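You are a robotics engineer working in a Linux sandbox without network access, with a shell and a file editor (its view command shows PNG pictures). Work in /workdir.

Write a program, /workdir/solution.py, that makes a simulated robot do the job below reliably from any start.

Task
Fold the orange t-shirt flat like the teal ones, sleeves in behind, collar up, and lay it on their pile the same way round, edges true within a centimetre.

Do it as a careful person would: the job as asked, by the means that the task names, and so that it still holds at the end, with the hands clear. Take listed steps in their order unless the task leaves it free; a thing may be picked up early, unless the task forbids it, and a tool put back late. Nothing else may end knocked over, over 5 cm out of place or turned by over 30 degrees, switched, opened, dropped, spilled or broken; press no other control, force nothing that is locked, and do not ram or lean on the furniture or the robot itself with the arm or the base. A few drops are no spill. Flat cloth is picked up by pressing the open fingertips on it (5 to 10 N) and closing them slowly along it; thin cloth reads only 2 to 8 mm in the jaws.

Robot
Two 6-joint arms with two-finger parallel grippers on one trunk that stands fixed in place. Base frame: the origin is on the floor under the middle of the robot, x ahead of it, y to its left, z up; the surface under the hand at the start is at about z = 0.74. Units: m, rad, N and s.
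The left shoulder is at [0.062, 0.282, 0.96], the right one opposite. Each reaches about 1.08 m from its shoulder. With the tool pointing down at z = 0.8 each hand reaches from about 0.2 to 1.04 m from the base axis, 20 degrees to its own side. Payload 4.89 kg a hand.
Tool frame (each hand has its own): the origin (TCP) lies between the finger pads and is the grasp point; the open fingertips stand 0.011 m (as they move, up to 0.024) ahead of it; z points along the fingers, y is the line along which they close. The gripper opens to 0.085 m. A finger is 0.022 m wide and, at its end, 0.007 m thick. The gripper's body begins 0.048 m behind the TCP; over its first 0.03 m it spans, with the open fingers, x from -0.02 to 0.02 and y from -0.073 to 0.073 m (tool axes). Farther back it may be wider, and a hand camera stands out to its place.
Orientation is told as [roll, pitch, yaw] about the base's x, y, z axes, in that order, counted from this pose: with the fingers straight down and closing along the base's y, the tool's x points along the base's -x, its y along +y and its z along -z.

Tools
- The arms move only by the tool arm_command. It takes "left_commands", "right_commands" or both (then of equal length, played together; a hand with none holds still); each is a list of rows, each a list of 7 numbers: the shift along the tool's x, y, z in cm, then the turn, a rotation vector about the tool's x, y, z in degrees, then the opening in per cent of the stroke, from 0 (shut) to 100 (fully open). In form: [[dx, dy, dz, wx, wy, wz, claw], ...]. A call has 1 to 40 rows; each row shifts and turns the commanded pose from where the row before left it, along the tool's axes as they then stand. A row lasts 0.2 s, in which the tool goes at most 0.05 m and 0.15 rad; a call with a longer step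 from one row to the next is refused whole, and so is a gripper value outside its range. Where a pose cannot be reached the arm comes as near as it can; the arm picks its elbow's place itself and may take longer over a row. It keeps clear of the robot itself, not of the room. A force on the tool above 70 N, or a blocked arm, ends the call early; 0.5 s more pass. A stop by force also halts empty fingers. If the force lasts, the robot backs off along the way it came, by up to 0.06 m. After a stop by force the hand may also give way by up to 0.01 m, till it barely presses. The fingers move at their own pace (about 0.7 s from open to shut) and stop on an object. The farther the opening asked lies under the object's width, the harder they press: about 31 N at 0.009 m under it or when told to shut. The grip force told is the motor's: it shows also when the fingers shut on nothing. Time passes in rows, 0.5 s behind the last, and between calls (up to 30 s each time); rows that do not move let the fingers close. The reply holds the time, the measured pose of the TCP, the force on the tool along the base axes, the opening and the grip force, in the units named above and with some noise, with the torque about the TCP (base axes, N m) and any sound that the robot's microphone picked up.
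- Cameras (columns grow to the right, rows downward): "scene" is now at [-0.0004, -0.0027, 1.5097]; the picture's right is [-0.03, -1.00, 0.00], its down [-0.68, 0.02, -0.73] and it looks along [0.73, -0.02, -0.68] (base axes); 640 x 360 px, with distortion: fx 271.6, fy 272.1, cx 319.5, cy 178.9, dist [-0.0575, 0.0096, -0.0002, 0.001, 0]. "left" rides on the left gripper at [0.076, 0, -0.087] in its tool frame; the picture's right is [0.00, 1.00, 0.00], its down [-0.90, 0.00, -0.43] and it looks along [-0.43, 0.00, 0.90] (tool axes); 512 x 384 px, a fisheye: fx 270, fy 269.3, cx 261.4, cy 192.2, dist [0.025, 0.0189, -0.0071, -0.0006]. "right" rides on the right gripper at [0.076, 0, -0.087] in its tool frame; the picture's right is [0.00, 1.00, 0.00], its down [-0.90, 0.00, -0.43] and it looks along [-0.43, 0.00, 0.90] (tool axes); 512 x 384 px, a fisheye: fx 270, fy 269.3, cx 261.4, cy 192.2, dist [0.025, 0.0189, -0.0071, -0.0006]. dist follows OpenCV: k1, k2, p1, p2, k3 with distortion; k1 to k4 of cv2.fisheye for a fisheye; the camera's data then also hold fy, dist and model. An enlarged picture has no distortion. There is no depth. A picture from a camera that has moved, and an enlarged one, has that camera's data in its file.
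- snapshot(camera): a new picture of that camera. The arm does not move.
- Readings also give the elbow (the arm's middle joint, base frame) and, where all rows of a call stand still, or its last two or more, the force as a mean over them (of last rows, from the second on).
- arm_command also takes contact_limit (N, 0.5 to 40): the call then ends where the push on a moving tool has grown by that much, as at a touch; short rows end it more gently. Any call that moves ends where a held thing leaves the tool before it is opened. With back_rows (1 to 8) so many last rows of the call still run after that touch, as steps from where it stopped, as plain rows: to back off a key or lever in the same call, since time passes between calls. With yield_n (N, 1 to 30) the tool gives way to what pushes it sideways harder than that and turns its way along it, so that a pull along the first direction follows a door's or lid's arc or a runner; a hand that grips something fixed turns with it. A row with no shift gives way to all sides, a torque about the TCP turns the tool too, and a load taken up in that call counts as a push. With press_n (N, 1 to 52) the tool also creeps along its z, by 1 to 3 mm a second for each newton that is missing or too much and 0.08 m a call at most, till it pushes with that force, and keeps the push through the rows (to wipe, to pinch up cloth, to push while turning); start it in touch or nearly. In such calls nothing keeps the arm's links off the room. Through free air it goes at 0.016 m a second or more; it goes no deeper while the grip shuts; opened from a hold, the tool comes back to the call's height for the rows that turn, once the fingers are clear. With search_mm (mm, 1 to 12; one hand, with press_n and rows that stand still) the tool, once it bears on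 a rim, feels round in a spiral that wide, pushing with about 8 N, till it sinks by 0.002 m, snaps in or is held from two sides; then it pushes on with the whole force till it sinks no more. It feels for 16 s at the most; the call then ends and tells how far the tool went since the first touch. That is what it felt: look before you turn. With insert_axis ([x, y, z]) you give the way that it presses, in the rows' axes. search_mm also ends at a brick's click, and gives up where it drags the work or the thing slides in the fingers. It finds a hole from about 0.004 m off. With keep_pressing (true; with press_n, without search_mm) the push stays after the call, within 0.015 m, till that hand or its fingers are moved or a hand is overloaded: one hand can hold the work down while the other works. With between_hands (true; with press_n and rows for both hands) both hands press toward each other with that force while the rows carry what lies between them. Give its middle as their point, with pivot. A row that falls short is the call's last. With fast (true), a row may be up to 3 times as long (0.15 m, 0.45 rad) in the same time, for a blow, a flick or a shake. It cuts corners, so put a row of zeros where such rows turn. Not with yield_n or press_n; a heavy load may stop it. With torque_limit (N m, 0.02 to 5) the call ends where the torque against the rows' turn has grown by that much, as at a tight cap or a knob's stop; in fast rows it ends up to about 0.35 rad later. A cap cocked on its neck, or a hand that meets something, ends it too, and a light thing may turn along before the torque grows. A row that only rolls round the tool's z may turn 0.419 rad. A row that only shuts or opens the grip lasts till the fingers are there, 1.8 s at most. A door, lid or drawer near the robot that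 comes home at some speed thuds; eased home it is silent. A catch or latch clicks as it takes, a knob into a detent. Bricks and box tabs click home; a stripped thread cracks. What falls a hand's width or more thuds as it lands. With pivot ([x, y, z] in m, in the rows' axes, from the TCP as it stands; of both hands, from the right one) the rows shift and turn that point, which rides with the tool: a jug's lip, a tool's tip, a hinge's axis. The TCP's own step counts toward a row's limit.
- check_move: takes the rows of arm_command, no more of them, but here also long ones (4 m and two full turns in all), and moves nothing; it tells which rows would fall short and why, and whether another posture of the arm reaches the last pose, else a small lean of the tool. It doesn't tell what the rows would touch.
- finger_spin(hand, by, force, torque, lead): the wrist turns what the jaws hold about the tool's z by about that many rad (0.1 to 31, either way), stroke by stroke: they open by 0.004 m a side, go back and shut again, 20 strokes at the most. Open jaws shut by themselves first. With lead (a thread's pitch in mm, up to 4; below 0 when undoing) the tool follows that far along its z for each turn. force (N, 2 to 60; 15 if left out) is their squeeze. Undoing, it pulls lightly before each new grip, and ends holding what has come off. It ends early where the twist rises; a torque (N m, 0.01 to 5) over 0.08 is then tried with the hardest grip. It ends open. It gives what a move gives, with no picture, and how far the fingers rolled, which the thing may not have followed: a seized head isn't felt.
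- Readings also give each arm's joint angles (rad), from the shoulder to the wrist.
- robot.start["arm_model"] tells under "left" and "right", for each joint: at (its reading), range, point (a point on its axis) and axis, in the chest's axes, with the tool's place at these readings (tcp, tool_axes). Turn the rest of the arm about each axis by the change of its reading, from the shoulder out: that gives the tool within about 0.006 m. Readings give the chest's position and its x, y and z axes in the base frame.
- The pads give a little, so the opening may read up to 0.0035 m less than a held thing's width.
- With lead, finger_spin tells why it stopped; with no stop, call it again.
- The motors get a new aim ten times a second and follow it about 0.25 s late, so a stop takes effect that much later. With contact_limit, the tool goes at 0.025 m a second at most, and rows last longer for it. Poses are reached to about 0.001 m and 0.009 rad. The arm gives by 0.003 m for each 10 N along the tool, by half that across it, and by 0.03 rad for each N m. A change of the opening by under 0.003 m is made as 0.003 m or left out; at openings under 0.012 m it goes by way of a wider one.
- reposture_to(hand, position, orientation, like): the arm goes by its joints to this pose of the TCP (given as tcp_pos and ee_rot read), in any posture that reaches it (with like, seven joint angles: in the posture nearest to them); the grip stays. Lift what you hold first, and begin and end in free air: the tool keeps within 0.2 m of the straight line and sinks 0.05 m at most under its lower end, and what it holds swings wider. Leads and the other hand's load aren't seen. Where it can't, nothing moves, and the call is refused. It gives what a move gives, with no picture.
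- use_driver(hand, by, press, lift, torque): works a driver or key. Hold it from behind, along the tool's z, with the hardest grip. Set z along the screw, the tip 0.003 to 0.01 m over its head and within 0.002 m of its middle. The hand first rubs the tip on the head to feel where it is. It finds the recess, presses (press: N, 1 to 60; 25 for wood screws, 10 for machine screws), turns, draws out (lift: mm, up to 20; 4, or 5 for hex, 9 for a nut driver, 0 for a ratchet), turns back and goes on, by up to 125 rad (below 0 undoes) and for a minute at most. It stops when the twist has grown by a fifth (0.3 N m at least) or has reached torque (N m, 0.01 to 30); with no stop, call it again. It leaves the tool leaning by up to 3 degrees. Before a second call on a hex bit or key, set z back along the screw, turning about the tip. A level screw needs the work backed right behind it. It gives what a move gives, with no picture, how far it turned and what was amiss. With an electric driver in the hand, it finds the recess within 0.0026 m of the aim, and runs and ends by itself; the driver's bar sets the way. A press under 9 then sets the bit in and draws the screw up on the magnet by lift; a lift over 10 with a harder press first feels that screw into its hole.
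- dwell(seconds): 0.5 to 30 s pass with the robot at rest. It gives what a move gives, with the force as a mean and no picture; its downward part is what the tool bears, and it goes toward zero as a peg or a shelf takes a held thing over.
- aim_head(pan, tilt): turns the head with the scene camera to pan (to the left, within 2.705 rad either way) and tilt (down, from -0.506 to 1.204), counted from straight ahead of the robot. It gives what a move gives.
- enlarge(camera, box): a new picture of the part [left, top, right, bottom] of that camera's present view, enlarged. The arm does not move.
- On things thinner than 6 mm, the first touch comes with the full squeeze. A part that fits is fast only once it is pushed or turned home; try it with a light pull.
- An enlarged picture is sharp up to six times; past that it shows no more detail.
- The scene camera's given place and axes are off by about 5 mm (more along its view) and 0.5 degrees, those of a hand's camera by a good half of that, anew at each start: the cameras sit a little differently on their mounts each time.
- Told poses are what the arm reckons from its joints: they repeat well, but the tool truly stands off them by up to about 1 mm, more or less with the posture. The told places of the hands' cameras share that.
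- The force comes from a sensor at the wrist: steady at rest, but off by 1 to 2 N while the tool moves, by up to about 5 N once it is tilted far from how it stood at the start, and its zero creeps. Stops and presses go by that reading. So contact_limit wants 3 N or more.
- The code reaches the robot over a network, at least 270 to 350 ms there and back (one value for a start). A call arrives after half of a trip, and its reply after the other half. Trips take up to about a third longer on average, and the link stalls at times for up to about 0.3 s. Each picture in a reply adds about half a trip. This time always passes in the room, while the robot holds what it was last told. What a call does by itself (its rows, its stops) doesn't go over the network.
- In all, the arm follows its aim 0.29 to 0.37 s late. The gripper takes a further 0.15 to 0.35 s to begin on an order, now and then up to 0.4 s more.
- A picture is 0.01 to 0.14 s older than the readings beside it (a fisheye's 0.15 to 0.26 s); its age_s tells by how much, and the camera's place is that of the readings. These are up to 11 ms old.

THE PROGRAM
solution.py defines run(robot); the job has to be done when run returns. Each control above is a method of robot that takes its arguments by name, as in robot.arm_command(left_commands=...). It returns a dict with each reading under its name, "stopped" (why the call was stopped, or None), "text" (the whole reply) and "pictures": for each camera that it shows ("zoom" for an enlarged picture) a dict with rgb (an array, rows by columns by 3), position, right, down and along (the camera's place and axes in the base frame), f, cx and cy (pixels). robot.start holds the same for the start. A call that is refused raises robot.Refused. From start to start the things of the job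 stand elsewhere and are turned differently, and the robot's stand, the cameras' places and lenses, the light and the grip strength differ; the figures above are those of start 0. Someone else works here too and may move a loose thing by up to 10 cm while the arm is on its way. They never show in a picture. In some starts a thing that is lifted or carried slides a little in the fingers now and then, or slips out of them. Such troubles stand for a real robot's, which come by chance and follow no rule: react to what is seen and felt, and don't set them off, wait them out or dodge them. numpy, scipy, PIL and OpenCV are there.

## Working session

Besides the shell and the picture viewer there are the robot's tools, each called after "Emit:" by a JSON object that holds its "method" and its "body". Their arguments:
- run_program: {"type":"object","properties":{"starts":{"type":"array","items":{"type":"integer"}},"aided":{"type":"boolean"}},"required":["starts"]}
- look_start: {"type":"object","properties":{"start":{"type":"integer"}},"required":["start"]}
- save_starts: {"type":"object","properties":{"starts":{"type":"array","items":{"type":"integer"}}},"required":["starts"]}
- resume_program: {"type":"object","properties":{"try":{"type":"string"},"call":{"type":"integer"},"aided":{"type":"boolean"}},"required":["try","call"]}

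Start 0 reads:
t: 0.0
left_tcp_pos: [0.6879, 0.2935, 1.0463]
left_ee_rot: [0.0, 0.0, 0.0]
left_ft_force: [0.0, 0.0, 0.0]
left_wrist_torque: [0.0, 0.0, 0.0]
left_gripper_width: 0.0851
left_gripper_force: 0.1
left_joint angles: [-0.012, 0.337, 0.0, 1.419, 1.758, 1.571, -0.012]
left_elbow: [0.2011, 0.4148, 1.3608]
right_tcp_pos: [0.551, -0.2861, 1.0737]
right_ee_rot: [0.0, 0.0, -0.002]
right_ft_force: [0.0, 0.0, 0.0]
right_wrist_torque: [0.0, 0.0, 0.0]
right_gripper_width: 0.0851
right_gripper_force: 0.0
right_joint angles: [0.0, 0.012, 0.0, 1.735, 1.749, 1.571, 0.002]
right_elbow: [0.0653, -0.4129, 1.3852]
chest position: [0.0001, 0.0002, 0.96]
chest axes: [[1.0, -0.0004, 0.0], [0.0004, 1.0, 0.0], [0.0, 0.0, 1.0]]
head pan, tilt: [-0.031, 0.747]
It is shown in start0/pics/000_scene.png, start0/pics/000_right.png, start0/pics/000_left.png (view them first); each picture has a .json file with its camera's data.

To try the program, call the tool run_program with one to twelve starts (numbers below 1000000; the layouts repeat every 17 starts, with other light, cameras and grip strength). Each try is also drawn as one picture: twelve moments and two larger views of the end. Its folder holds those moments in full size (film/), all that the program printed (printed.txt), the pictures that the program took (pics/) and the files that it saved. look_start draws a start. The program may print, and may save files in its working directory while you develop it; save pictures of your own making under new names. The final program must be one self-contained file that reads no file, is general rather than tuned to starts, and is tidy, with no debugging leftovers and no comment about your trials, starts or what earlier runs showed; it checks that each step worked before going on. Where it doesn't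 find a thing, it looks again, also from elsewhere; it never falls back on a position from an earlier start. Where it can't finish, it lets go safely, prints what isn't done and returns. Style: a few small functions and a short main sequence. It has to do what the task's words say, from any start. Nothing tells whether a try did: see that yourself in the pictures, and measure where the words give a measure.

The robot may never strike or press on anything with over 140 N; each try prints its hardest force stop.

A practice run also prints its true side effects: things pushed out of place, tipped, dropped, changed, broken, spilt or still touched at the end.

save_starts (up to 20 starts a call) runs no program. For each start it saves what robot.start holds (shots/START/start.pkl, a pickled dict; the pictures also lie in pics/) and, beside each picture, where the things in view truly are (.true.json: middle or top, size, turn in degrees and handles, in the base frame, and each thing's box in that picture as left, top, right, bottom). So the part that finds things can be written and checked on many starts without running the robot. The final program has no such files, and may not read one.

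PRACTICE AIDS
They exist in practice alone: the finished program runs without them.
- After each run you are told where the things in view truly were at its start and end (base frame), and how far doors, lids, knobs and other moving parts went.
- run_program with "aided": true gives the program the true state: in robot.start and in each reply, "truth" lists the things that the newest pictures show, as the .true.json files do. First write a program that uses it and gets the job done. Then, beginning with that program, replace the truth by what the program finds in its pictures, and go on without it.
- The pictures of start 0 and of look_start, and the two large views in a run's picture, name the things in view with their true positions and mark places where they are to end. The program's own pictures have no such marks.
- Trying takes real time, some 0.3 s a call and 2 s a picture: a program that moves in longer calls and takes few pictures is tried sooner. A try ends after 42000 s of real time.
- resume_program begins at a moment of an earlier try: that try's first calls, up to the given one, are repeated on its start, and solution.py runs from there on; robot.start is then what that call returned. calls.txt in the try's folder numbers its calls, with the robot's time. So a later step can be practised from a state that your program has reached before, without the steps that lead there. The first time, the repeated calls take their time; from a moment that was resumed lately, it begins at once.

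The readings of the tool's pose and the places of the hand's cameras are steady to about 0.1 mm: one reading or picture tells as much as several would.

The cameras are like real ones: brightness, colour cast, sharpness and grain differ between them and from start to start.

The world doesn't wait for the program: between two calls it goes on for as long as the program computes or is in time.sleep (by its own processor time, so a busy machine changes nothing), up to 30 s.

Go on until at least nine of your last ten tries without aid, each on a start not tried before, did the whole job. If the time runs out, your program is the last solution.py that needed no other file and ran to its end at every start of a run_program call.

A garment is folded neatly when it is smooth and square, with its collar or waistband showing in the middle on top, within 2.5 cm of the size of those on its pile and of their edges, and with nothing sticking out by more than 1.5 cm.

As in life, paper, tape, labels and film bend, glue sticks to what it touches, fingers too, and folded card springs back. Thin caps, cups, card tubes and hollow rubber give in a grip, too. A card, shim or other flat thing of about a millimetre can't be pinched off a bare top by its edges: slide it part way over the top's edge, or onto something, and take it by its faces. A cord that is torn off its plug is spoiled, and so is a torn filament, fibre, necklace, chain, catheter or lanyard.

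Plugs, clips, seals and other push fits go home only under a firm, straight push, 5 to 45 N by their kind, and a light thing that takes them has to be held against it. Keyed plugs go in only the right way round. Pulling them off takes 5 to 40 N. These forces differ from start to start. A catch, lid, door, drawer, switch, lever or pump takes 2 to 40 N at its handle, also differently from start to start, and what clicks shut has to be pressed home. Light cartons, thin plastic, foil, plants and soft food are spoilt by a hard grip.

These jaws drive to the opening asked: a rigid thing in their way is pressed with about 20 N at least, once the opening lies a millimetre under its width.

```bash
cd /workdir; ls -laR . | head -50; cat start0/pics/*.json; nproc; free -g; python3 -c "import cv2, numpy, scipy; print(cv2.__version__, numpy.__version__, scipy.__version__)"
```

```text
.:
total 16
drwxr-xr-x  4 agent agent 4096 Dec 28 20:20 .
drwxr-xr-x 22 root  root  4096 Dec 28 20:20 ..
drwxr-xr-x  2 agent agent 4096 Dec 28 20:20 pics
drwxr-xr-x  3 agent agent 4096 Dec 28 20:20 start0

./pics:
total 8
drwxr-xr-x 2 agent agent 4096 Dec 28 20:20 .
drwxr-xr-x 4 agent agent 4096 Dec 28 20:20 ..

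./start0:
total 12
drwxr-xr-x 3 agent agent 4096 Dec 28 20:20 .
drwxr-xr-x 4 agent agent 4096 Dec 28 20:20 ..
drwxr-xr-x 2 agent agent 4096 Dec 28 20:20 pics

./start0/pics:
total 808
drwxr-xr-x 2 agent agent   4096 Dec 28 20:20 .
drwxr-xr-x 3 agent agent   4096 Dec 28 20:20 ..
-rw-r--r-- 1 agent agent    271 Jan  1  1970 000_left.json
-rw-r--r-- 1 agent agent 215782 Jan  1  1970 000_left.png
-rw-r--r-- 1 agent agent    274 Jan  1  1970 000_right.json
-rw-r--r-- 1 agent agent 252248 Jan  1  1970 000_right.png
-rw-r--r-- 1 agent agent    278 Jan  1  1970 000_scene.json
-rw-r--r-- 1 agent agent 331955 Jan  1  1970 000_scene.png
{"position": [0.6116, 0.2933, 1.1325], "right": [-0.0001, 1.0, 0.0001], "down": [0.9031, 0.0001, 0.4294], "along": [0.4294, 0.0001, -0.9031], "f": 270.0, "cx": 261.4, "cy": 192.2, "fy": 269.3, "dist": [0.025, 0.0189, -0.0071, -0.0006], "model": "fisheye", "age_s": 0.179}{"position": [0.4749, -0.2856, 1.1605], "right": [0.0006, 1.0, -0.0001], "down": [0.9028, -0.0004, 0.4301], "along": [0.4301, -0.0003, -0.9028], "f": 270.0, "cx": 261.4, "cy": 192.2, "fy": 269.3, "dist": [0.025, 0.0189, -0.0071, -0.0006], "model": "fisheye", "age_s": 0.239}{"position": [-0.0004, -0.0027, 1.5097], "right": [-0.032, -0.9995, 0.0], "down": [-0.6793, 0.0217, -0.7336], "along": [0.7332, -0.0234, -0.6796], "f": 271.6, "cx": 319.5, "cy": 178.9, "fy": 272.1, "dist": [-0.0575, 0.0096, -0.0002, 0.001, 0], "model": "radial", "age_s": 0.046}2
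               total        used        free      shared  buff/cache   available
Mem:               3           0           3           0           0           3
Swap:              0           0           0
4.12.0 2.3.5 1.16.1
```

View /workdir/start0/pics/000_scene.png

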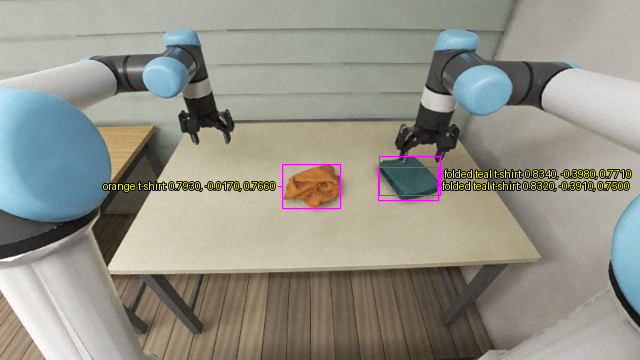

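View /workdir/start0/pics/000_left.png

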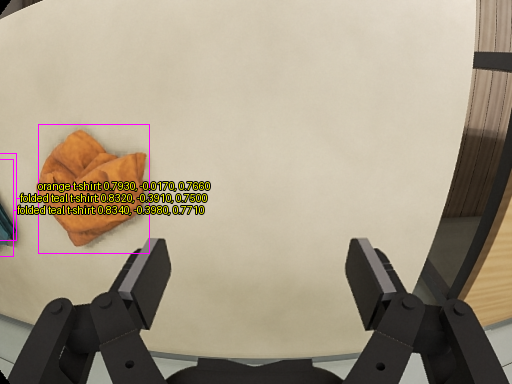

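View /workdir/start0/pics/000_right.png

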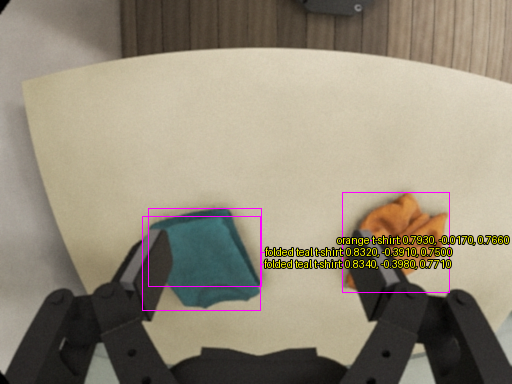

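Emit:
{"method": "save_starts", "body": {"starts": [0,1,2,3,4,5,6,7,8,9,10,11,12,13,14,15,16,17,18,19]}}

```text
shots/0: start.pkl, pics/000_scene.true.json, pics/000_right.true.json, pics/000_left.true.json
shots/1: start.pkl, pics/000_scene.true.json, pics/000_right.true.json, pics/000_left.true.json
shots/2: start.pkl, pics/000_scene.true.json, pics/000_right.true.json, pics/000_left.true.json
shots/3: start.pkl, pics/000_scene.true.json, pics/000_right.true.json, pics/000_left.true.json
shots/4: start.pkl, pics/000_scene.true.json, pics/000_right.true.json, pics/000_left.true.json
shots/5: start.pkl, pics/000_scene.true.json, pics/000_right.true.json, pics/000_left.true.json
shots/6: start.pkl, pics/000_scene.true.json, pics/000_right.true.json, pics/000_left.true.json
shots/7: start.pkl, pics/000_scene.true.json, pics/000_right.true.json, pics/000_left.true.json
shots/8: start.pkl, pics/000_scene.true.json, pics/000_right.true.json, pics/000_left.true.json
shots/9: start.pkl, pics/000_scene.true.json, pics/000_right.true.json, pics/000_left.true.json
shots/10: start.pkl, pics/000_scene.true.json, pics/000_right.true.json, pics/000_left.true.json
shots/11: start.pkl, pics/000_scene.true.json, pics/000_right.true.json, pics/000_left.true.json
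shots/12: start.pkl, pics/000_scene.true.json, pics/000_right.true.json, pics/000_left.true.json
shots/13: start.pkl, pics/000_scene.true.json, pics/000_right.true.json, pics/000_left.true.json
shots/14: start.pkl, pics/000_scene.true.json, pics/000_right.true.json, pics/000_left.true.json
shots/15: start.pkl, pics/000_scene.true.json, pics/000_right.true.json, pics/000_left.true.json
shots/16: start.pkl, pics/000_scene.true.json, pics/000_right.true.json, pics/000_left.true.json
shots/17: start.pkl, pics/000_scene.true.json, pics/000_right.true.json, pics/000_left.true.json
shots/18: start.pkl, pics/000_scene.true.json, pics/000_right.true.json, pics/000_left.true.json
shots/19: start.pkl, pics/000_scene.true.json, pics/000_right.true.json, pics/000_left.true.json
```

```bash
cd /workdir; ls shots/0 shots/0/pics; cat shots/0/pics/000_scene.true.json; python3 -c "
import pickle
d=pickle.load(open('shots/0/start.pkl','rb'))
for k,v in d.items():
    if k=='pictures':
        for c,p in v.items(): print(c,{a:(b if a!='rgb' else b.shape) for a,b in p.items()})
    else: print(k,v)
"
for i in $(seq 0 19); do echo $i; python3 -c "
import json
d=json.load(open('shots/$i/pics/000_scene.true.json'))
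print(d)
"; done
```

```text
shots/0:
pics
start.pkl

shots/0/pics:
000_left.json
000_left.png
000_left.true.json
000_right.json
000_right.png
000_right.true.json
000_scene.json
000_scene.png
000_scene.true.json
{"time_s": 0.0, "things": [{"name": "orange t-shirt", "centre": [0.793, -0.017, 0.766], "corners": [[0.748, -0.106, 0.771], [0.91, -0.085, 0.747], [0.804, 0.098, 0.748], [0.677, -0.005, 0.745]], "top_z": 0.813, "own_corners": [[0.812, -0.019, 0.741], [0.767, 0.03, 0.741], [0.738, 0.061, 0.745], [0.873, -0.075, 0.741]], "lies_open": 0.24, "neck": [0.769, 0.096, 0.741], "box": [282, 164, 340, 208]}, {"name": "folded teal t-shirt", "centre": [0.834, -0.398, 0.771], "size": [0.189, 0.229, 0.021], "yaw": -72.0, "tilt": 0, "foot_top_z": [0.761, 0.782], "box": [379, 156, 440, 195]}, {"name": "folded teal t-shirt", "centre": [0.832, -0.391, 0.75], "size": [0.189, 0.229, 0.021], "yaw": -75.0, "tilt": 0, "foot_top_z": [0.738, 0.762], "box": [378, 167, 438, 200]}]}stopped None
text t: 0.0
left_tcp_pos: [0.6879, 0.2935, 1.0463]
left_ee_rot: [0.0, 0.0, 0.0]
left_ft_force: [0.0, 0.0, 0.0]
left_wrist_torque: [0.0, 0.0, 0.0]
left_gripper_width: 0.0851
left_gripper_force: 0.1
left_joint angles: [-0.012, 0.337, 0.0, 1.419, 1.758, 1.571, -0.012]
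left_elbow: [0.2011, 0.4148, 1.3608]
right_tcp_pos: [0.551, -0.2861, 1.0737]
right_ee_rot: [0.0, 0.0, -0.002]
right_ft_force: [0.0, 0.0, 0.0]
right_wrist_torque: [0.0, 0.0, 0.0]
right_gripper_width: 0.0851
right_gripper_force: 0.0
right_joint angles: [0.0, 0.012, 0.0, 1.735, 1.749, 1.571, 0.002]
right_elbow: [0.0653, -0.4129, 1.3852]
chest position: [0.0001, 0.0002, 0.96]
chest axes: [[1.0, -0.0004, 0.0], [0.0004, 1.0, 0.0], [0.0, 0.0, 1.0]]
head pan, tilt: [-0.031, 0.747]
t 0.0
left_tcp_pos [0.6879, 0.2935, 1.0463]
left_ee_rot [0.0, 0.0, 0.0]
left_ft_force [0.0, 0.0, 0.0]
left_wrist_torque [0.0, 0.0, 0.0]
left_gripper_width 0.0851
left_gripper_force 0.1
left_joint angles [-0.012, 0.337, 0.0, 1.419, 1.758, 1.571, -0.012]
left_elbow [0.2011, 0.4148, 1.3608]
right_tcp_pos [0.551, -0.2861, 1.0737]
right_ee_rot [0.0, 0.0, -0.002]
right_ft_force [0.0, 0.0, 0.0]
right_wrist_torque [0.0, 0.0, 0.0]
right_gripper_width 0.0851
right_gripper_force 0.0
right_joint angles [0.0, 0.012, 0.0, 1.735, 1.749, 1.571, 0.002]
right_elbow [0.0653, -0.4129, 1.3852]
chest position [0.0001, 0.0002, 0.96]
chest axes [[1.0, -0.0004, 0.0], [0.0004, 1.0, 0.0], [0.0, 0.0, 1.0]]
head pan, tilt [-0.031, 0.747]
scene {'position': array([-4.0000e-04, -2.7000e-03,  1.5097e+00]), 'right': array([-0.032 , -0.9995,  0.    ]), 'down': array([-0.6793,  0.0217, -0.7336]), 'along': array([ 0.7332, -0.0234, -0.6796]), 'f': 271.6, 'cx': 319.5, 'cy': 178.9, 'fy': 272.1, 'dist': array([-0.0575,  0.0096, -0.0002,  0.001 ,  0.    ]), 'model': 'radial', 'age_s': 0.046, 'rgb': (360, 640, 3)}
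right {'position': array([ 0.4749, -0.2856,  1.1605]), 'right': array([ 6.e-04,  1.e+00, -1.e-04]), 'down': array([ 9.028e-01, -4.000e-04,  4.301e-01]), 'along': array([ 4.301e-01, -3.000e-04, -9.028e-01]), 'f': 270.0, 'cx': 261.4, 'cy': 192.2, 'fy': 269.3, 'dist': array([ 0.025 ,  0.0189, -0.0071, -0.0006]), 'model': 'fisheye', 'age_s': 0.239, 'rgb': (384, 512, 3)}
left {'position': array([0.6116, 0.2933, 1.1325]), 'right': array([-1.e-04,  1.e+00,  1.e-04]), 'down': array([9.031e-01, 1.000e-04, 4.294e-01]), 'along': array([ 4.294e-01,  1.000e-04, -9.031e-01]), 'f': 270.0, 'cx': 261.4, 'cy': 192.2, 'fy': 269.3, 'dist': array([ 0.025 ,  0.0189, -0.0071, -0.0006]), 'model': 'fisheye', 'age_s': 0.179, 'rgb': (384, 512, 3)}
arm_model {'left': {'at': [-0.01257, 0.33755, 0.0, 1.41948, 1.75667, 1.57027, -0.01292], 'range': [[-2.96706, 2.96706], [-1.65806, 1.95477], [0.0, 0.0], [0.03491, 2.86234], [-1.15192, 4.76475], [-2.96706, 2.96706], [-3.05433, 3.05433]], 'point': [[0.06, 0.42, 0.0], [0.0617, 0.282, 0.0], [0.0617, 0.282, 0.0], [0.2008, 0.4148, 0.401], [0.586, 0.4196, 0.3284], [0.5876, 0.2926, 0.3284], [0.6876, 0.2938, 0.2284]], 'axis': [[0.0, 0.0, -1.0], [-0.0125, 0.9999, 0.0], [0.0, 0.0, 0.0], [-0.0125, 0.9999, 0.0], [0.0125, -0.9999, 0.0], [0.9999, 0.0125, -0.0003], [0.0003, 0.0005, 1.0]], 'slides': [False, False, False, False, False, False, False], 'tcp': [0.6875, 0.2937, 0.0864], 'tool_axes': [[-1.0, 0.0004, 0.0003], [0.0004, 1.0, -0.0005], [-0.0003, -0.0005, -1.0]]}, 'right': {'at': [0.0007, 0.01274, 0.0, 1.73556, 1.74865, 1.57115, 0.00157], 'range': [[-2.96706, 2.96706], [-1.65806, 1.95477], [0.0, 0.0], [0.03491, 2.86234], [-1.15192, 4.76475], [-2.96706, 2.96706], [-3.05433, 3.05433]], 'point': [[0.06, -0.42, 0.0], [0.0599, -0.282, 0.0], [0.0599, -0.282, 0.0], [0.0654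, -0.413, 0.425], [0.4512, -0.4127, 0.3557], [0.4512, -0.2857, 0.3557], [0.5512, -0.2857, 0.2558]], 'axis': [[0.0, 0.0, 1.0], [-0.0007, 1.0, 0.0], [0.0, 0.0, 0.0], [-0.0007, 1.0, 0.0], [0.0007, -1.0, 0.0], [-1.0, -0.0007, -0.0003], [0.0003, -0.0003, -1.0]], 'slides': [False, False, False, False, False, False, False], 'tcp': [0.5512, -0.2858, 0.1137], 'tool_axes': [[-1.0, 0.001, -0.0003], [0.001, 1.0, -0.0003], [0.0003, -0.0003, -1.0]]}}
0
{'time_s': 0.0, 'things': [{'name': 'orange t-shirt', 'centre': [0.793, -0.017, 0.766], 'corners': [[0.748, -0.106, 0.771], [0.91, -0.085, 0.747], [0.804, 0.098, 0.748], [0.677, -0.005, 0.745]], 'top_z': 0.813, 'own_corners': [[0.812, -0.019, 0.741], [0.767, 0.03, 0.741], [0.738, 0.061, 0.745], [0.873, -0.075, 0.741]], 'lies_open': 0.24, 'neck': [0.769, 0.096, 0.741], 'box': [282, 164, 340, 208]}, {'name': 'folded teal t-shirt', 'centre': [0.834, -0.398, 0.771], 'size': [0.189, 0.229, 0.021], 'yaw': -72.0, 'tilt': 0, 'foot_top_z': [0.761, 0.782], 'box': [379, 156, 440, 195]}, {'name': 'folded teal t-shirt', 'centre': [0.832, -0.391, 0.75], 'size': [0.189, 0.229, 0.021], 'yaw': -75.0, 'tilt': 0, 'foot_top_z': [0.738, 0.762], 'box': [378, 167, 438, 200]}]}
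1
{'time_s': 0.0, 'things': [{'name': 'orange t-shirt', 'centre': [0.775, 0.002, 0.766], 'corners': [[0.834, -0.119, 0.748], [0.847, 0.091, 0.748], [0.684, 0.076, 0.745], [0.688, -0.048, 0.771]], 'top_z': 0.813, 'own_corners': [[0.789, -0.011, 0.741], [0.778, 0.055, 0.741], [0.771, 0.097, 0.745], [0.809, -0.091, 0.741]], 'lies_open': 0.24, 'neck': [0.817, 0.109, 0.741], 'box': [316, 154, 384, 192]}, {'name': 'folded teal t-shirt', 'centre': [0.966, -0.341, 0.771], 'size': [0.189, 0.229, 0.021], 'yaw': -117.0, 'tilt': 0, 'foot_top_z': [0.761, 0.782], 'box': [407, 128, 461, 168]}, {'name': 'folded teal t-shirt', 'centre': [0.964, -0.333, 0.75], 'size': [0.189, 0.229, 0.021], 'yaw': -120.0, 'tilt': 0, 'foot_top_z': [0.738, 0.762], 'box': [404, 140, 458, 172]}]}
2
{'time_s': 0.0, 'things': [{'name': 'orange t-shirt', 'centre': [0.781, -0.048, 0.766], 'corners': [[0.837, -0.171, 0.747], [0.856, 0.039, 0.748], [0.693, 0.029, 0.745], [0.693, -0.095, 0.771]], 'top_z': 0.813, 'own_corners': [[0.795, -0.061, 0.741], [0.786, 0.005, 0.741], [0.781, 0.047, 0.745], [0.813, -0.142, 0.741]], 'lies_open': 0.24, 'neck': [0.826, 0.058, 0.741], 'box': [312, 152, 385, 194]}, {'name': 'folded teal t-shirt', 'centre': [0.794, -0.349, 0.771], 'size': [0.189, 0.229, 0.021], 'yaw': -116.0, 'tilt': 0, 'foot_top_z': [0.761, 0.782], 'box': [404, 147, 465, 198]}, {'name': 'folded teal t-shirt', 'centre': [0.793, -0.34, 0.75], 'size': [0.189, 0.229, 0.021], 'yaw': -119.0, 'tilt': 0, 'foot_top_z': [0.738, 0.762], 'box': [400, 160, 449, 203]}]}
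3
{'time_s': 0.0, 'things': [{'name': 'orange t-shirt', 'centre': [0.77, 0.046, 0.766], 'corners': [[0.711, -0.035, 0.771], [0.873, -0.041, 0.747], [0.799, 0.157, 0.748], [0.657, 0.077, 0.745]], 'top_z': 0.813, 'own_corners': [[0.788, 0.04, 0.741], [0.751, 0.096, 0.741], [0.728, 0.132, 0.745], [0.839, -0.024, 0.741]], 'lies_open': 0.24, 'neck': [0.765, 0.161, 0.741], 'box': [274, 157, 345, 205]}, {'name': 'folded teal t-shirt', 'centre': [0.778, -0.332, 0.771], 'size': [0.189, 0.229, 0.021], 'yaw': -91.0, 'tilt': 0, 'foot_top_z': [0.761, 0.782], 'box': [394, 155, 456, 201]}, {'name': 'folded teal t-shirt', 'centre': [0.776, -0.33, 0.75], 'size': [0.189, 0.229, 0.021], 'yaw': -93.0, 'tilt': 0, 'foot_top_z': [0.738, 0.762], 'box': [393, 162, 451, 207]}]}
4
{'time_s': 0.0, 'things': [{'name': 'orange t-shirt', 'centre': [0.802, -0.035, 0.766], 'corners': [[0.729, -0.104, 0.771], [0.888, -0.139, 0.747], [0.851, 0.069, 0.748], [0.696, 0.015, 0.745]], 'top_z': 0.813, 'own_corners': [[0.819, -0.044, 0.741], [0.793, 0.017, 0.741], [0.776, 0.056, 0.745], [0.857, -0.117, 0.741]], 'lies_open': 0.24, 'neck': [0.818, 0.079, 0.741], 'box': [280, 162, 345, 204]}, {'name': 'folded teal t-shirt', 'centre': [0.733, -0.247, 0.771], 'size': [0.189, 0.229, 0.021], 'yaw': -94.0, 'tilt': 0, 'foot_top_z': [0.761, 0.782], 'box': [350, 167, 405, 212]}, {'name': 'folded teal t-shirt', 'centre': [0.731, -0.248, 0.75], 'size': [0.189, 0.229, 0.021], 'yaw': -96.0, 'tilt': 0, 'foot_top_z': [0.738, 0.762], 'box': [349, 174, 401, 217]}]}
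5
{'time_s': 0.0, 'things': [{'name': 'orange t-shirt', 'centre': [0.839, -0.106, 0.766], 'corners': [[0.772, -0.18, 0.771], [0.933, -0.203, 0.747], [0.88, 0.002, 0.748], [0.73, -0.063, 0.745]], 'top_z': 0.813, 'own_corners': [[0.856, -0.113, 0.741], [0.826, -0.054, 0.741], [0.807, -0.016, 0.745], [0.9, -0.183, 0.741]], 'lies_open': 0.24, 'neck': [0.846, 0.009, 0.741], 'box': [316, 155, 380, 195]}]}
6
{'time_s': 0.0, 'things': [{'name': 'orange t-shirt', 'centre': [0.774, -0.025, 0.766], 'corners': [[0.716, -0.107, 0.771], [0.879, -0.11, 0.748], [0.802, 0.087, 0.748], [0.661, 0.005, 0.745]], 'top_z': 0.813, 'own_corners': [[0.792, -0.03, 0.741], [0.755, 0.025, 0.741], [0.731, 0.06, 0.745], [0.844, -0.095, 0.741]], 'lies_open': 0.24, 'neck': [0.767, 0.09, 0.741], 'box': [285, 162, 346, 205]}]}
7
{'time_s': 0.0, 'things': [{'name': 'orange t-shirt', 'centre': [0.836, -0.104, 0.766], 'corners': [[0.765, -0.175, 0.771], [0.925, -0.205, 0.747], [0.881, 0.001, 0.748], [0.728, -0.056, 0.745]], 'top_z': 0.813, 'own_corners': [[0.852, -0.112, 0.741], [0.825, -0.051, 0.741], [0.807, -0.013, 0.745], [0.893, -0.184, 0.741]], 'lies_open': 0.24, 'neck': [0.848, 0.011, 0.741], 'box': [257, 145, 326, 192]}, {'name': 'folded teal t-shirt', 'centre': [0.831, -0.569, 0.771], 'size': [0.189, 0.229, 0.021], 'yaw': -83.0, 'tilt': 0, 'foot_top_z': [0.761, 0.782], 'box': [388, 129, 454, 169]}, {'name': 'folded teal t-shirt', 'centre': [0.831, -0.562, 0.75], 'size': [0.189, 0.229, 0.021], 'yaw': -86.0, 'tilt': 0, 'foot_top_z': [0.738, 0.762], 'box': [387, 140, 452, 175]}]}
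8
{'time_s': 0.0, 'things': [{'name': 'orange t-shirt', 'centre': [0.823, -0.104, 0.766], 'corners': [[0.892, -0.22, 0.747], [0.888, -0.009, 0.748], [0.727, -0.037, 0.745], [0.74, -0.161, 0.771]], 'top_z': 0.813, 'own_corners': [[0.838, -0.115, 0.741], [0.822, -0.05, 0.741], [0.812, -0.009, 0.745], [0.865, -0.194, 0.741]], 'lies_open': 0.24, 'neck': [0.857, 0.006, 0.741], 'box': [276, 158, 337, 195]}]}
9
{'time_s': 0.0, 'things': [{'name': 'orange t-shirt', 'centre': [0.771, 0.213, 0.766], 'corners': [[0.732, 0.121, 0.771], [0.892, 0.152, 0.748], [0.775, 0.328, 0.748], [0.654, 0.218, 0.745]], 'top_z': 0.813, 'own_corners': [[0.79, 0.212, 0.741], [0.742, 0.258, 0.741], [0.711, 0.287, 0.745], [0.855, 0.16, 0.741]], 'lies_open': 0.24, 'neck': [0.74, 0.324, 0.741], 'box': [286, 166, 351, 210]}, {'name': 'folded teal t-shirt', 'centre': [0.791, -0.217, 0.771], 'size': [0.189, 0.229, 0.021], 'yaw': -122.0, 'tilt': 0, 'foot_top_z': [0.761, 0.782], 'box': [407, 176, 478, 231]}, {'name': 'folded teal t-shirt', 'centre': [0.789, -0.208, 0.75], 'size': [0.189, 0.229, 0.021], 'yaw': -125.0, 'tilt': 0, 'foot_top_z': [0.738, 0.762], 'box': [403, 195, 474, 234]}]}
10
{'time_s': 0.0, 'things': [{'name': 'orange t-shirt', 'centre': [0.765, -0.087, 0.766], 'corners': [[0.833, -0.203, 0.747], [0.83, 0.008, 0.748], [0.669, -0.019, 0.745], [0.682, -0.143, 0.771]], 'top_z': 0.813, 'own_corners': [[0.78, -0.098, 0.741], [0.765, -0.033, 0.741], [0.755, 0.008, 0.745], [0.806, -0.176, 0.741]], 'lies_open': 0.24, 'neck': [0.799, 0.024, 0.741], 'box': [279, 169, 342, 207]}, {'name': 'folded teal t-shirt', 'centre': [0.72, -0.494, 0.771], 'size': [0.189, 0.229, 0.021], 'yaw': -87.0, 'tilt': 0, 'foot_top_z': [0.761, 0.782], 'box': [387, 164, 447, 204]}, {'name': 'folded teal t-shirt', 'centre': [0.72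, -0.489, 0.75], 'size': [0.189, 0.229, 0.021], 'yaw': -89.0, 'tilt': 0, 'foot_top_z': [0.738, 0.762], 'box': [387, 173, 445, 209]}]}
11
{'time_s': 0.0, 'things': [{'name': 'orange t-shirt', 'centre': [0.848, -0.148, 0.766], 'corners': [[0.911, -0.267, 0.747], [0.918, -0.056, 0.748], [0.756, -0.076, 0.745], [0.763, -0.2, 0.771]], 'top_z': 0.813, 'own_corners': [[0.863, -0.16, 0.741], [0.85, -0.094, 0.741], [0.842, -0.053, 0.745], [0.886, -0.239, 0.741]], 'lies_open': 0.24, 'neck': [0.887, -0.039, 0.741], 'box': [280, 155, 348, 196]}, {'name': 'folded teal t-shirt', 'centre': [0.83, -0.51, 0.771], 'size': [0.189, 0.229, 0.021], 'yaw': -93.0, 'tilt': 0, 'foot_top_z': [0.761, 0.782], 'box': [384, 145, 446, 184]}, {'name': 'folded teal t-shirt', 'centre': [0.828, -0.51, 0.75], 'size': [0.189, 0.229, 0.021], 'yaw': -95.0, 'tilt': 0, 'foot_top_z': [0.738, 0.762], 'box': [383, 154, 442, 189]}]}
12
{'time_s': 0.0, 'things': [{'name': 'orange t-shirt', 'centre': [0.85, -0.078, 0.766], 'corners': [[0.919, -0.195, 0.747], [0.915, 0.017, 0.748], [0.754, -0.012, 0.745], [0.768, -0.136, 0.771]], 'top_z': 0.813, 'own_corners': [[0.865, -0.09, 0.741], [0.849, -0.025, 0.741], [0.839, 0.016, 0.745], [0.892, -0.168, 0.741]], 'lies_open': 0.24, 'neck': [0.883, 0.032, 0.741], 'box': [305, 158, 378, 199]}]}
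13
{'time_s': 0.0, 'things': [{'name': 'orange t-shirt', 'centre': [0.84, -0.124, 0.766], 'corners': [[0.789, -0.211, 0.771], [0.952, -0.201, 0.747], [0.859, -0.011, 0.748], [0.725, -0.104, 0.745]], 'top_z': 0.813, 'own_corners': [[0.859, -0.128, 0.741], [0.817, -0.076, 0.741], [0.791, -0.043, 0.745], [0.916, -0.188, 0.741]], 'lies_open': 0.24, 'neck': [0.824, -0.01, 0.741], 'box': [284, 151, 344, 198]}]}
14
{'time_s': 0.0, 'things': [{'name': 'orange t-shirt', 'centre': [0.834, 0.243, 0.766], 'corners': [[0.8, 0.148, 0.771], [0.958, 0.188, 0.747], [0.831, 0.357, 0.748], [0.717, 0.241, 0.745]], 'top_z': 0.813, 'own_corners': [[0.853, 0.242, 0.741], [0.802, 0.286, 0.741], [0.77, 0.313, 0.745], [0.92, 0.194, 0.741]], 'lies_open': 0.24, 'neck': [0.797, 0.352, 0.741], 'box': [276, 162, 329, 199]}, {'name': 'folded teal t-shirt', 'centre': [0.834, -0.106, 0.771], 'size': [0.189, 0.229, 0.021], 'yaw': -97.0, 'tilt': 0, 'foot_top_z': [0.761, 0.782], 'box': [363, 169, 408, 210]}, {'name': 'folded teal t-shirt', 'centre': [0.832, -0.109, 0.75], 'size': [0.189, 0.229, 0.021], 'yaw': -99.0, 'tilt': 0, 'foot_top_z': [0.738, 0.762], 'box': [361, 179, 402, 215]}]}
15
{'time_s': 0.0, 'things': [{'name': 'orange t-shirt', 'centre': [0.82, 0.064, 0.766], 'corners': [[0.884, -0.055, 0.747], [0.889, 0.156, 0.748], [0.727, 0.135, 0.745], [0.735, 0.011, 0.771]], 'top_z': 0.813, 'own_corners': [[0.835, 0.052, 0.741], [0.822, 0.118, 0.741], [0.814, 0.159, 0.745], [0.858, -0.027, 0.741]], 'lies_open': 0.24, 'neck': [0.859, 0.173, 0.741], 'box': [270, 159, 339, 198]}, {'name': 'folded teal t-shirt', 'centre': [0.831, -0.273, 0.771], 'size': [0.189, 0.229, 0.021], 'yaw': -82.0, 'tilt': 0, 'foot_top_z': [0.761, 0.782], 'box': [366, 154, 426, 195]}, {'name': 'folded teal t-shirt', 'centre': [0.831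, -0.265, 0.75], 'size': [0.189, 0.229, 0.021], 'yaw': -85.0, 'tilt': 0, 'foot_top_z': [0.738, 0.762], 'box': [365, 163, 423, 200]}]}
16
{'time_s': 0.0, 'things': [{'name': 'orange t-shirt', 'centre': [0.77, -0.011, 0.766], 'corners': [[0.732, -0.104, 0.771], [0.891, -0.069, 0.747], [0.77, 0.104, 0.748], [0.653, -0.009, 0.745]], 'top_z': 0.813, 'own_corners': [[0.788, -0.012, 0.741], [0.739, 0.033, 0.741], [0.708, 0.062, 0.745], [0.854, -0.062, 0.741]], 'lies_open': 0.24, 'neck': [0.736, 0.1, 0.741], 'box': [271, 158, 331, 208]}, {'name': 'folded teal t-shirt', 'centre': [0.802, -0.43, 0.771], 'size': [0.189, 0.229, 0.021], 'yaw': -119.0, 'tilt': 0, 'foot_top_z': [0.761, 0.782], 'box': [386, 147, 441, 191]}, {'name': 'folded teal t-shirt', 'centre': [0.801, -0.421, 0.75], 'size': [0.189, 0.229, 0.021], 'yaw': -122.0, 'tilt': 0, 'foot_top_z': [0.738, 0.762], 'box': [382, 175, 428, 196]}]}
17
{'time_s': 0.0, 'things': [{'name': 'orange t-shirt', 'centre': [0.793, -0.017, 0.766], 'corners': [[0.748, -0.106, 0.771], [0.91, -0.085, 0.747], [0.804, 0.098, 0.748], [0.677, -0.005, 0.745]], 'top_z': 0.813, 'own_corners': [[0.812, -0.019, 0.741], [0.767, 0.03, 0.741], [0.738, 0.061, 0.745], [0.873, -0.075, 0.741]], 'lies_open': 0.24, 'neck': [0.769, 0.096, 0.741], 'box': [285, 163, 345, 209]}, {'name': 'folded teal t-shirt', 'centre': [0.834, -0.398, 0.771], 'size': [0.189, 0.229, 0.021], 'yaw': -72.0, 'tilt': 0, 'foot_top_z': [0.761, 0.782], 'box': [387, 154, 452, 196]}, {'name': 'folded teal t-shirt', 'centre': [0.832, -0.391, 0.75], 'size': [0.189, 0.229, 0.021], 'yaw': -75.0, 'tilt': 0, 'foot_top_z': [0.738, 0.762], 'box': [386, 166, 449, 201]}]}
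18
{'time_s': 0.0, 'things': [{'name': 'orange t-shirt', 'centre': [0.775, 0.002, 0.766], 'corners': [[0.834, -0.119, 0.748], [0.847, 0.091, 0.748], [0.684, 0.076, 0.745], [0.688, -0.048, 0.771]], 'top_z': 0.813, 'own_corners': [[0.789, -0.011, 0.741], [0.778, 0.055, 0.741], [0.771, 0.097, 0.745], [0.809, -0.091, 0.741]], 'lies_open': 0.24, 'neck': [0.817, 0.109, 0.741], 'box': [278, 166, 343, 203]}]}
19
{'time_s': 0.0, 'things': [{'name': 'orange t-shirt', 'centre': [0.781, -0.048, 0.766], 'corners': [[0.837, -0.171, 0.747], [0.856, 0.039, 0.748], [0.693, 0.029, 0.745], [0.693, -0.095, 0.771]], 'top_z': 0.813, 'own_corners': [[0.795, -0.061, 0.741], [0.786, 0.005, 0.741], [0.781, 0.047, 0.745], [0.813, -0.142, 0.741]], 'lies_open': 0.24, 'neck': [0.826, 0.058, 0.741], 'box': [195, 145, 263, 192]}, {'name': 'folded teal t-shirt', 'centre': [0.794, -0.349, 0.771], 'size': [0.189, 0.229, 0.021], 'yaw': -116.0, 'tilt': 0, 'foot_top_z': [0.761, 0.782], 'box': [282, 121, 329, 159]}, {'name': 'folded teal t-shirt', 'centre': [0.793, -0.34, 0.75], 'size': [0.189, 0.229, 0.021], 'yaw': -119.0, 'tilt': 0, 'foot_top_z': [0.738, 0.762], 'box': [281, 135, 326, 164]}]}
```

```bash
cd /workdir; mkdir -p dev; python3 -c "
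import pickle, numpy as np, cv2
ims=[pickle.load(open(f'shots/{i}/start.pkl','rb'))['pictures']['scene']['rgb'] for i in range(20)]
for k in range(2):
    rows=[np.hstack(ims[k*9+r*3:k*9+r*3+3]) for r in range(3)]
    cv2.imwrite(f'dev/m{k}.png',np.vstack(rows)[:,:,::-1])
"
```

```text
(no output)
```

View /workdir/dev/m0.png

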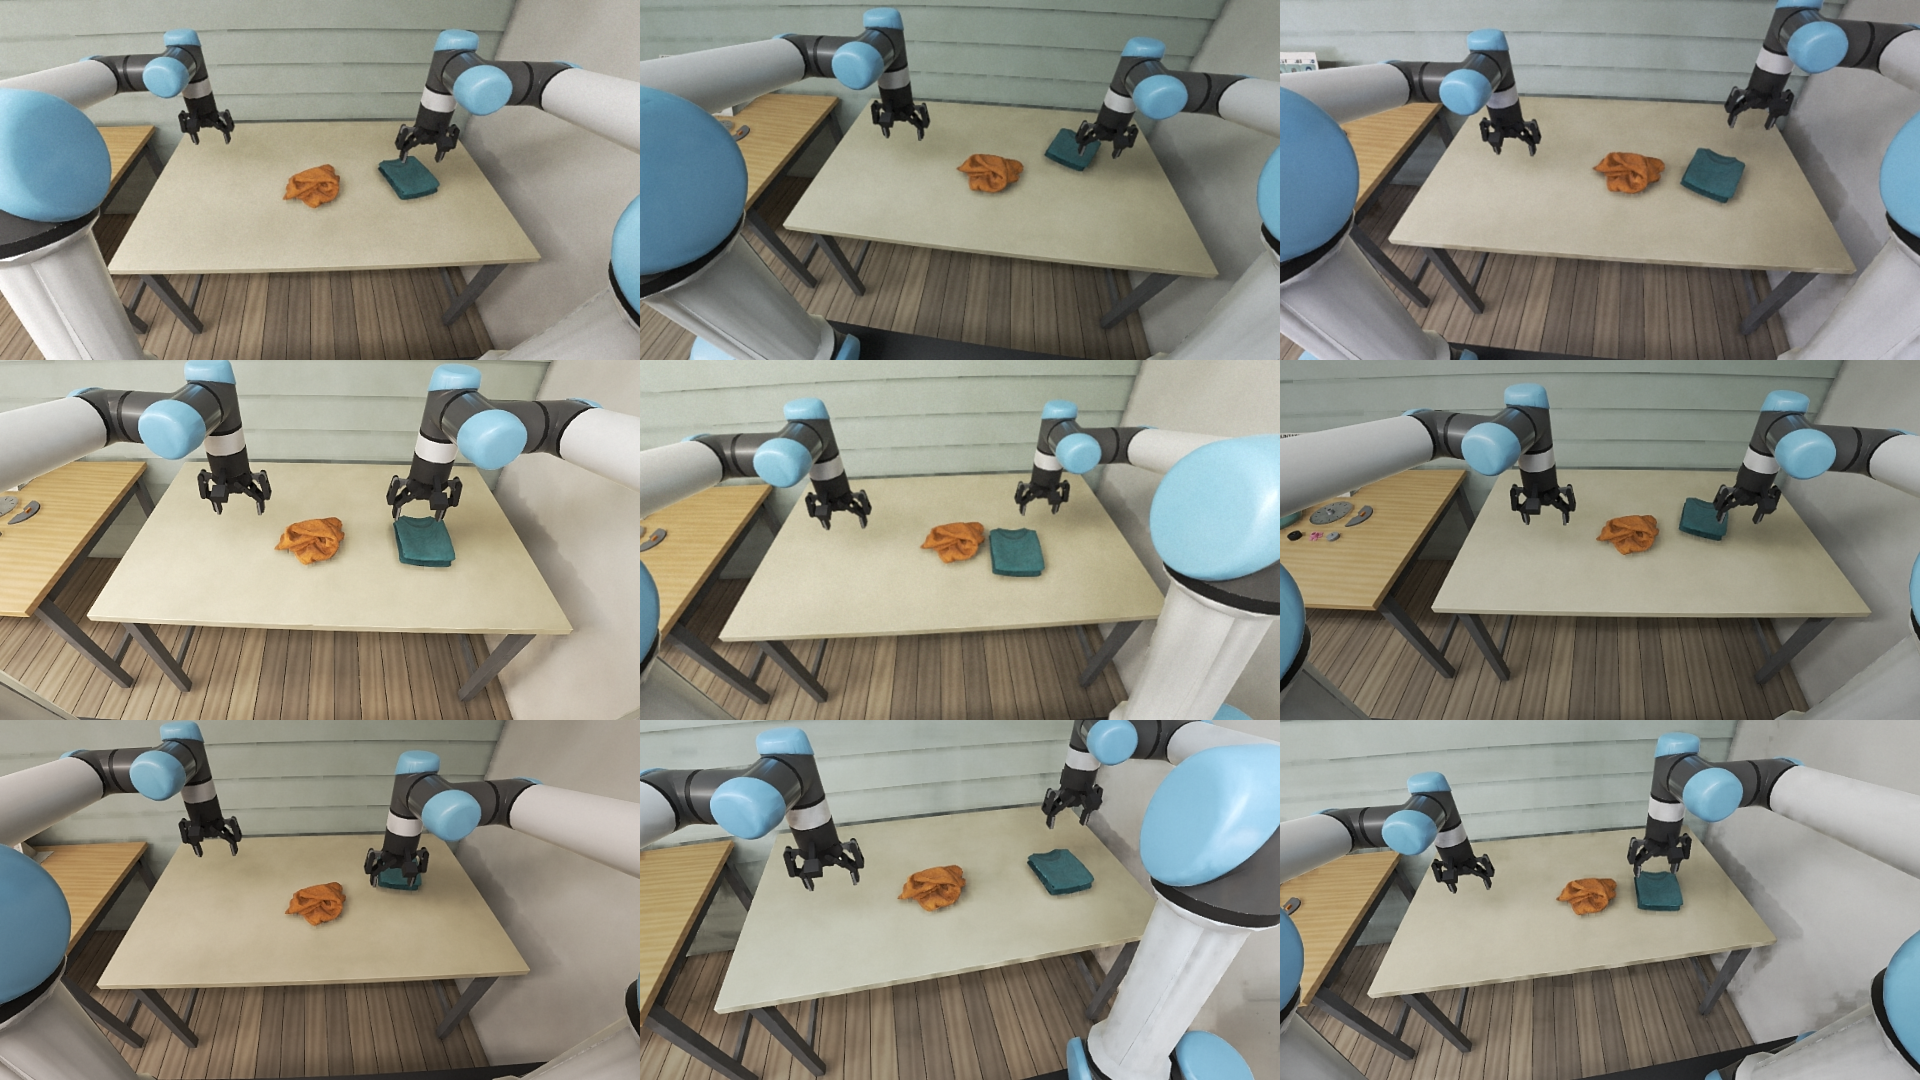

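View /workdir/dev/m1.png

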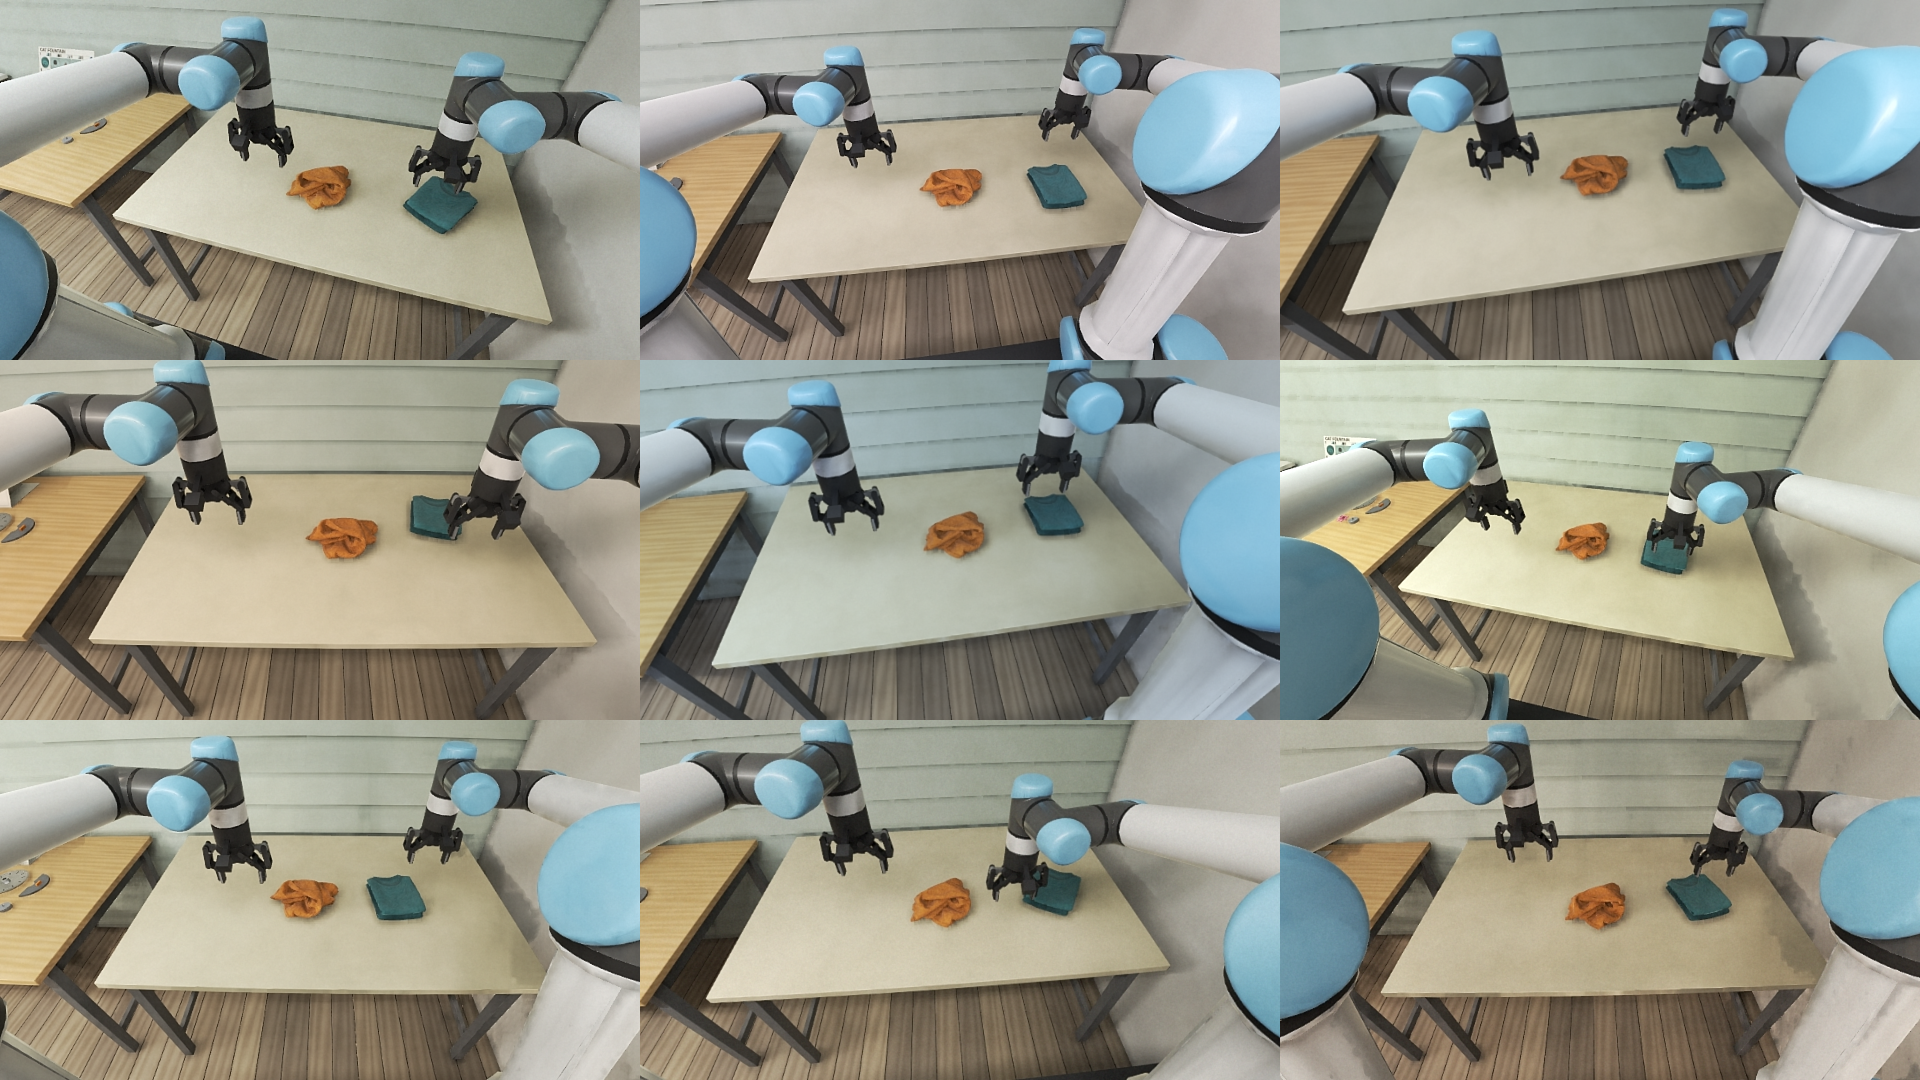

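```bash
cd /workdir; cat > dev/lib0.py <<'EOF'
import time, pickle
import numpy as np, cv2
from scipy.spatial.transform import Rotation as Rot
R0 = np.diag([-1., 1., -1.])
HANDS = ("left", "right")
def rot(roll=0, pitch=0, yaw=0):
    return Rot.from_euler("xyz", [roll, pitch, yaw]).as_matrix() @ R0
class Bot:
    def __init__(s, robot):
        s.r = robot; s.last = robot.start; s.t0 = time.time(); s.n = 0
        s.claw = {h: (100 if s.last[h + "_gripper_width"] > 0.075 else 0 if s.last[h + "_gripper_width"] < 0.012 else s.last[h + "_gripper_width"] / 0.085 * 100) for h in HANDS}
        s.log = []
    def pos(s, h): return np.array(s.last[h + "_tcp_pos"])
    def rot(s, h): return rot(*s.last[h + "_ee_rot"])
    def note(s, r, what):
        if "left_tcp_pos" in r: s.last = r
        s.n += 1
        print(f"[{s.n}] {what} wall {time.time()-s.t0:.1f} t={r.get('t')} stop={r.get('stopped')} pics={list(r.get('pictures',{}))}", *[f"{h[0]}:{r[h+'_tcp_pos']} {r[h+'_ee_rot']} F{r[h+'_ft_force']} w{r[h+'_gripper_width']}" for h in HANDS if h+'_tcp_pos' in r], flush=True)
        s.log.append((what, r)); pickle.dump(s.log, open("log.pkl", "wb"))
        return r
    def go(s, left=None, right=None, speed=0.2, **kw):
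        """left/right: list of (pos, R or None, claw or None)"""
        ways = {h: w for h, w in (("left", left), ("right", right)) if w}
        n = len(next(iter(ways.values())))
        cur = {h: (s.pos(h), s.rot(h), s.claw[h]) for h in ways}
        rows = {h: [] for h in ways}
        for i in range(n):
            tgt = {}; k = 1
            for h in ways:
                p, R, c = ways[h][i]
                p = cur[h][0] if p is None else np.array(p, float); R = cur[h][1] if R is None else R; c = cur[h][2] if c is None else c
                tgt[h] = (p, R, c)
                k = max(k, np.linalg.norm(p - cur[h][0]) / (speed * 0.2), Rot.from_matrix(cur[h][1].T @ R).magnitude() / 0.14)
            k = int(np.ceil(k - 1e-6))
            for h in ways:
                p, R, c = cur[h]; dp = (tgt[h][0] - p) / k; w = Rot.from_matrix(R.T @ tgt[h][1]).as_rotvec() / k
                for j in range(k):
                    rows[h].append([*(R.T @ dp * 100), *np.degrees(w), c + (tgt[h][2] - c) * (j + 1) / k]); R = R @ Rot.from_rotvec(w).as_matrix()
                cur[h] = tgt[h]
        N = len(next(iter(rows.values())))
        for a in range(0, N, 40):
            r = s.note(s.r.arm_command(**{h + "_commands": [[float(x) for x in row] for row in rows[h][a:a + 40]] for h in ways}, **kw), f"go{N}")
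            if r["stopped"]: break
        for h in ways: s.claw[h] = cur[h][2]
        return r
    def snap(s, cam): return s.note(s.r.snapshot(camera=cam), "snap " + cam)
    def zoom(s, cam, box): return s.note(s.r.enlarge(camera=cam, box=[int(b) for b in box]), "zoom " + cam)
EOF
cat > dev/e1.py <<'EOF'
def run(robot):
    b = Bot(robot)
    print(robot.start.get("truth"))
    r = b.go(left=[([0.83, 0.0, 0.98], rot(0, 0.44, 0), 100)], right=[([0.86, -0.40, 0.98], rot(0, 0.44, 0), 100)])
    print(r["text"]); print(r.keys())
    r = b.snap("left"); print(r["text"]); b.snap("right")
    r = b.zoom("left", [130, 60, 390, 255]); print(r["text"], {k: v for k, v in r["pictures"]["zoom"].items() if k != "rgb"}, r["pictures"]["zoom"]["rgb"].shape)
    b.zoom("right", [130, 60, 390, 255])
    b.go(left=[([0.79, -0.017, 0.86], rot(0, 0, 0), 50)], right=[([0.6, -0.45, 1.05], rot(0, 0, 0), 100)])
    b.go(left=[([0.79, -0.017, 0.785], rot(0, 0, 0), 50)], speed=0.1)
    b.go(left=[(None, None, 0)])
    b.go(left=[([0.79, -0.017, 1.25], None, 0)])
    r = b.snap("scene"); print(r.get("truth"))
    b.zoom("scene", [200, 20, 440, 220])
EOF
cat dev/lib0.py dev/e1.py > solution.py
```

```text
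(no output)
```

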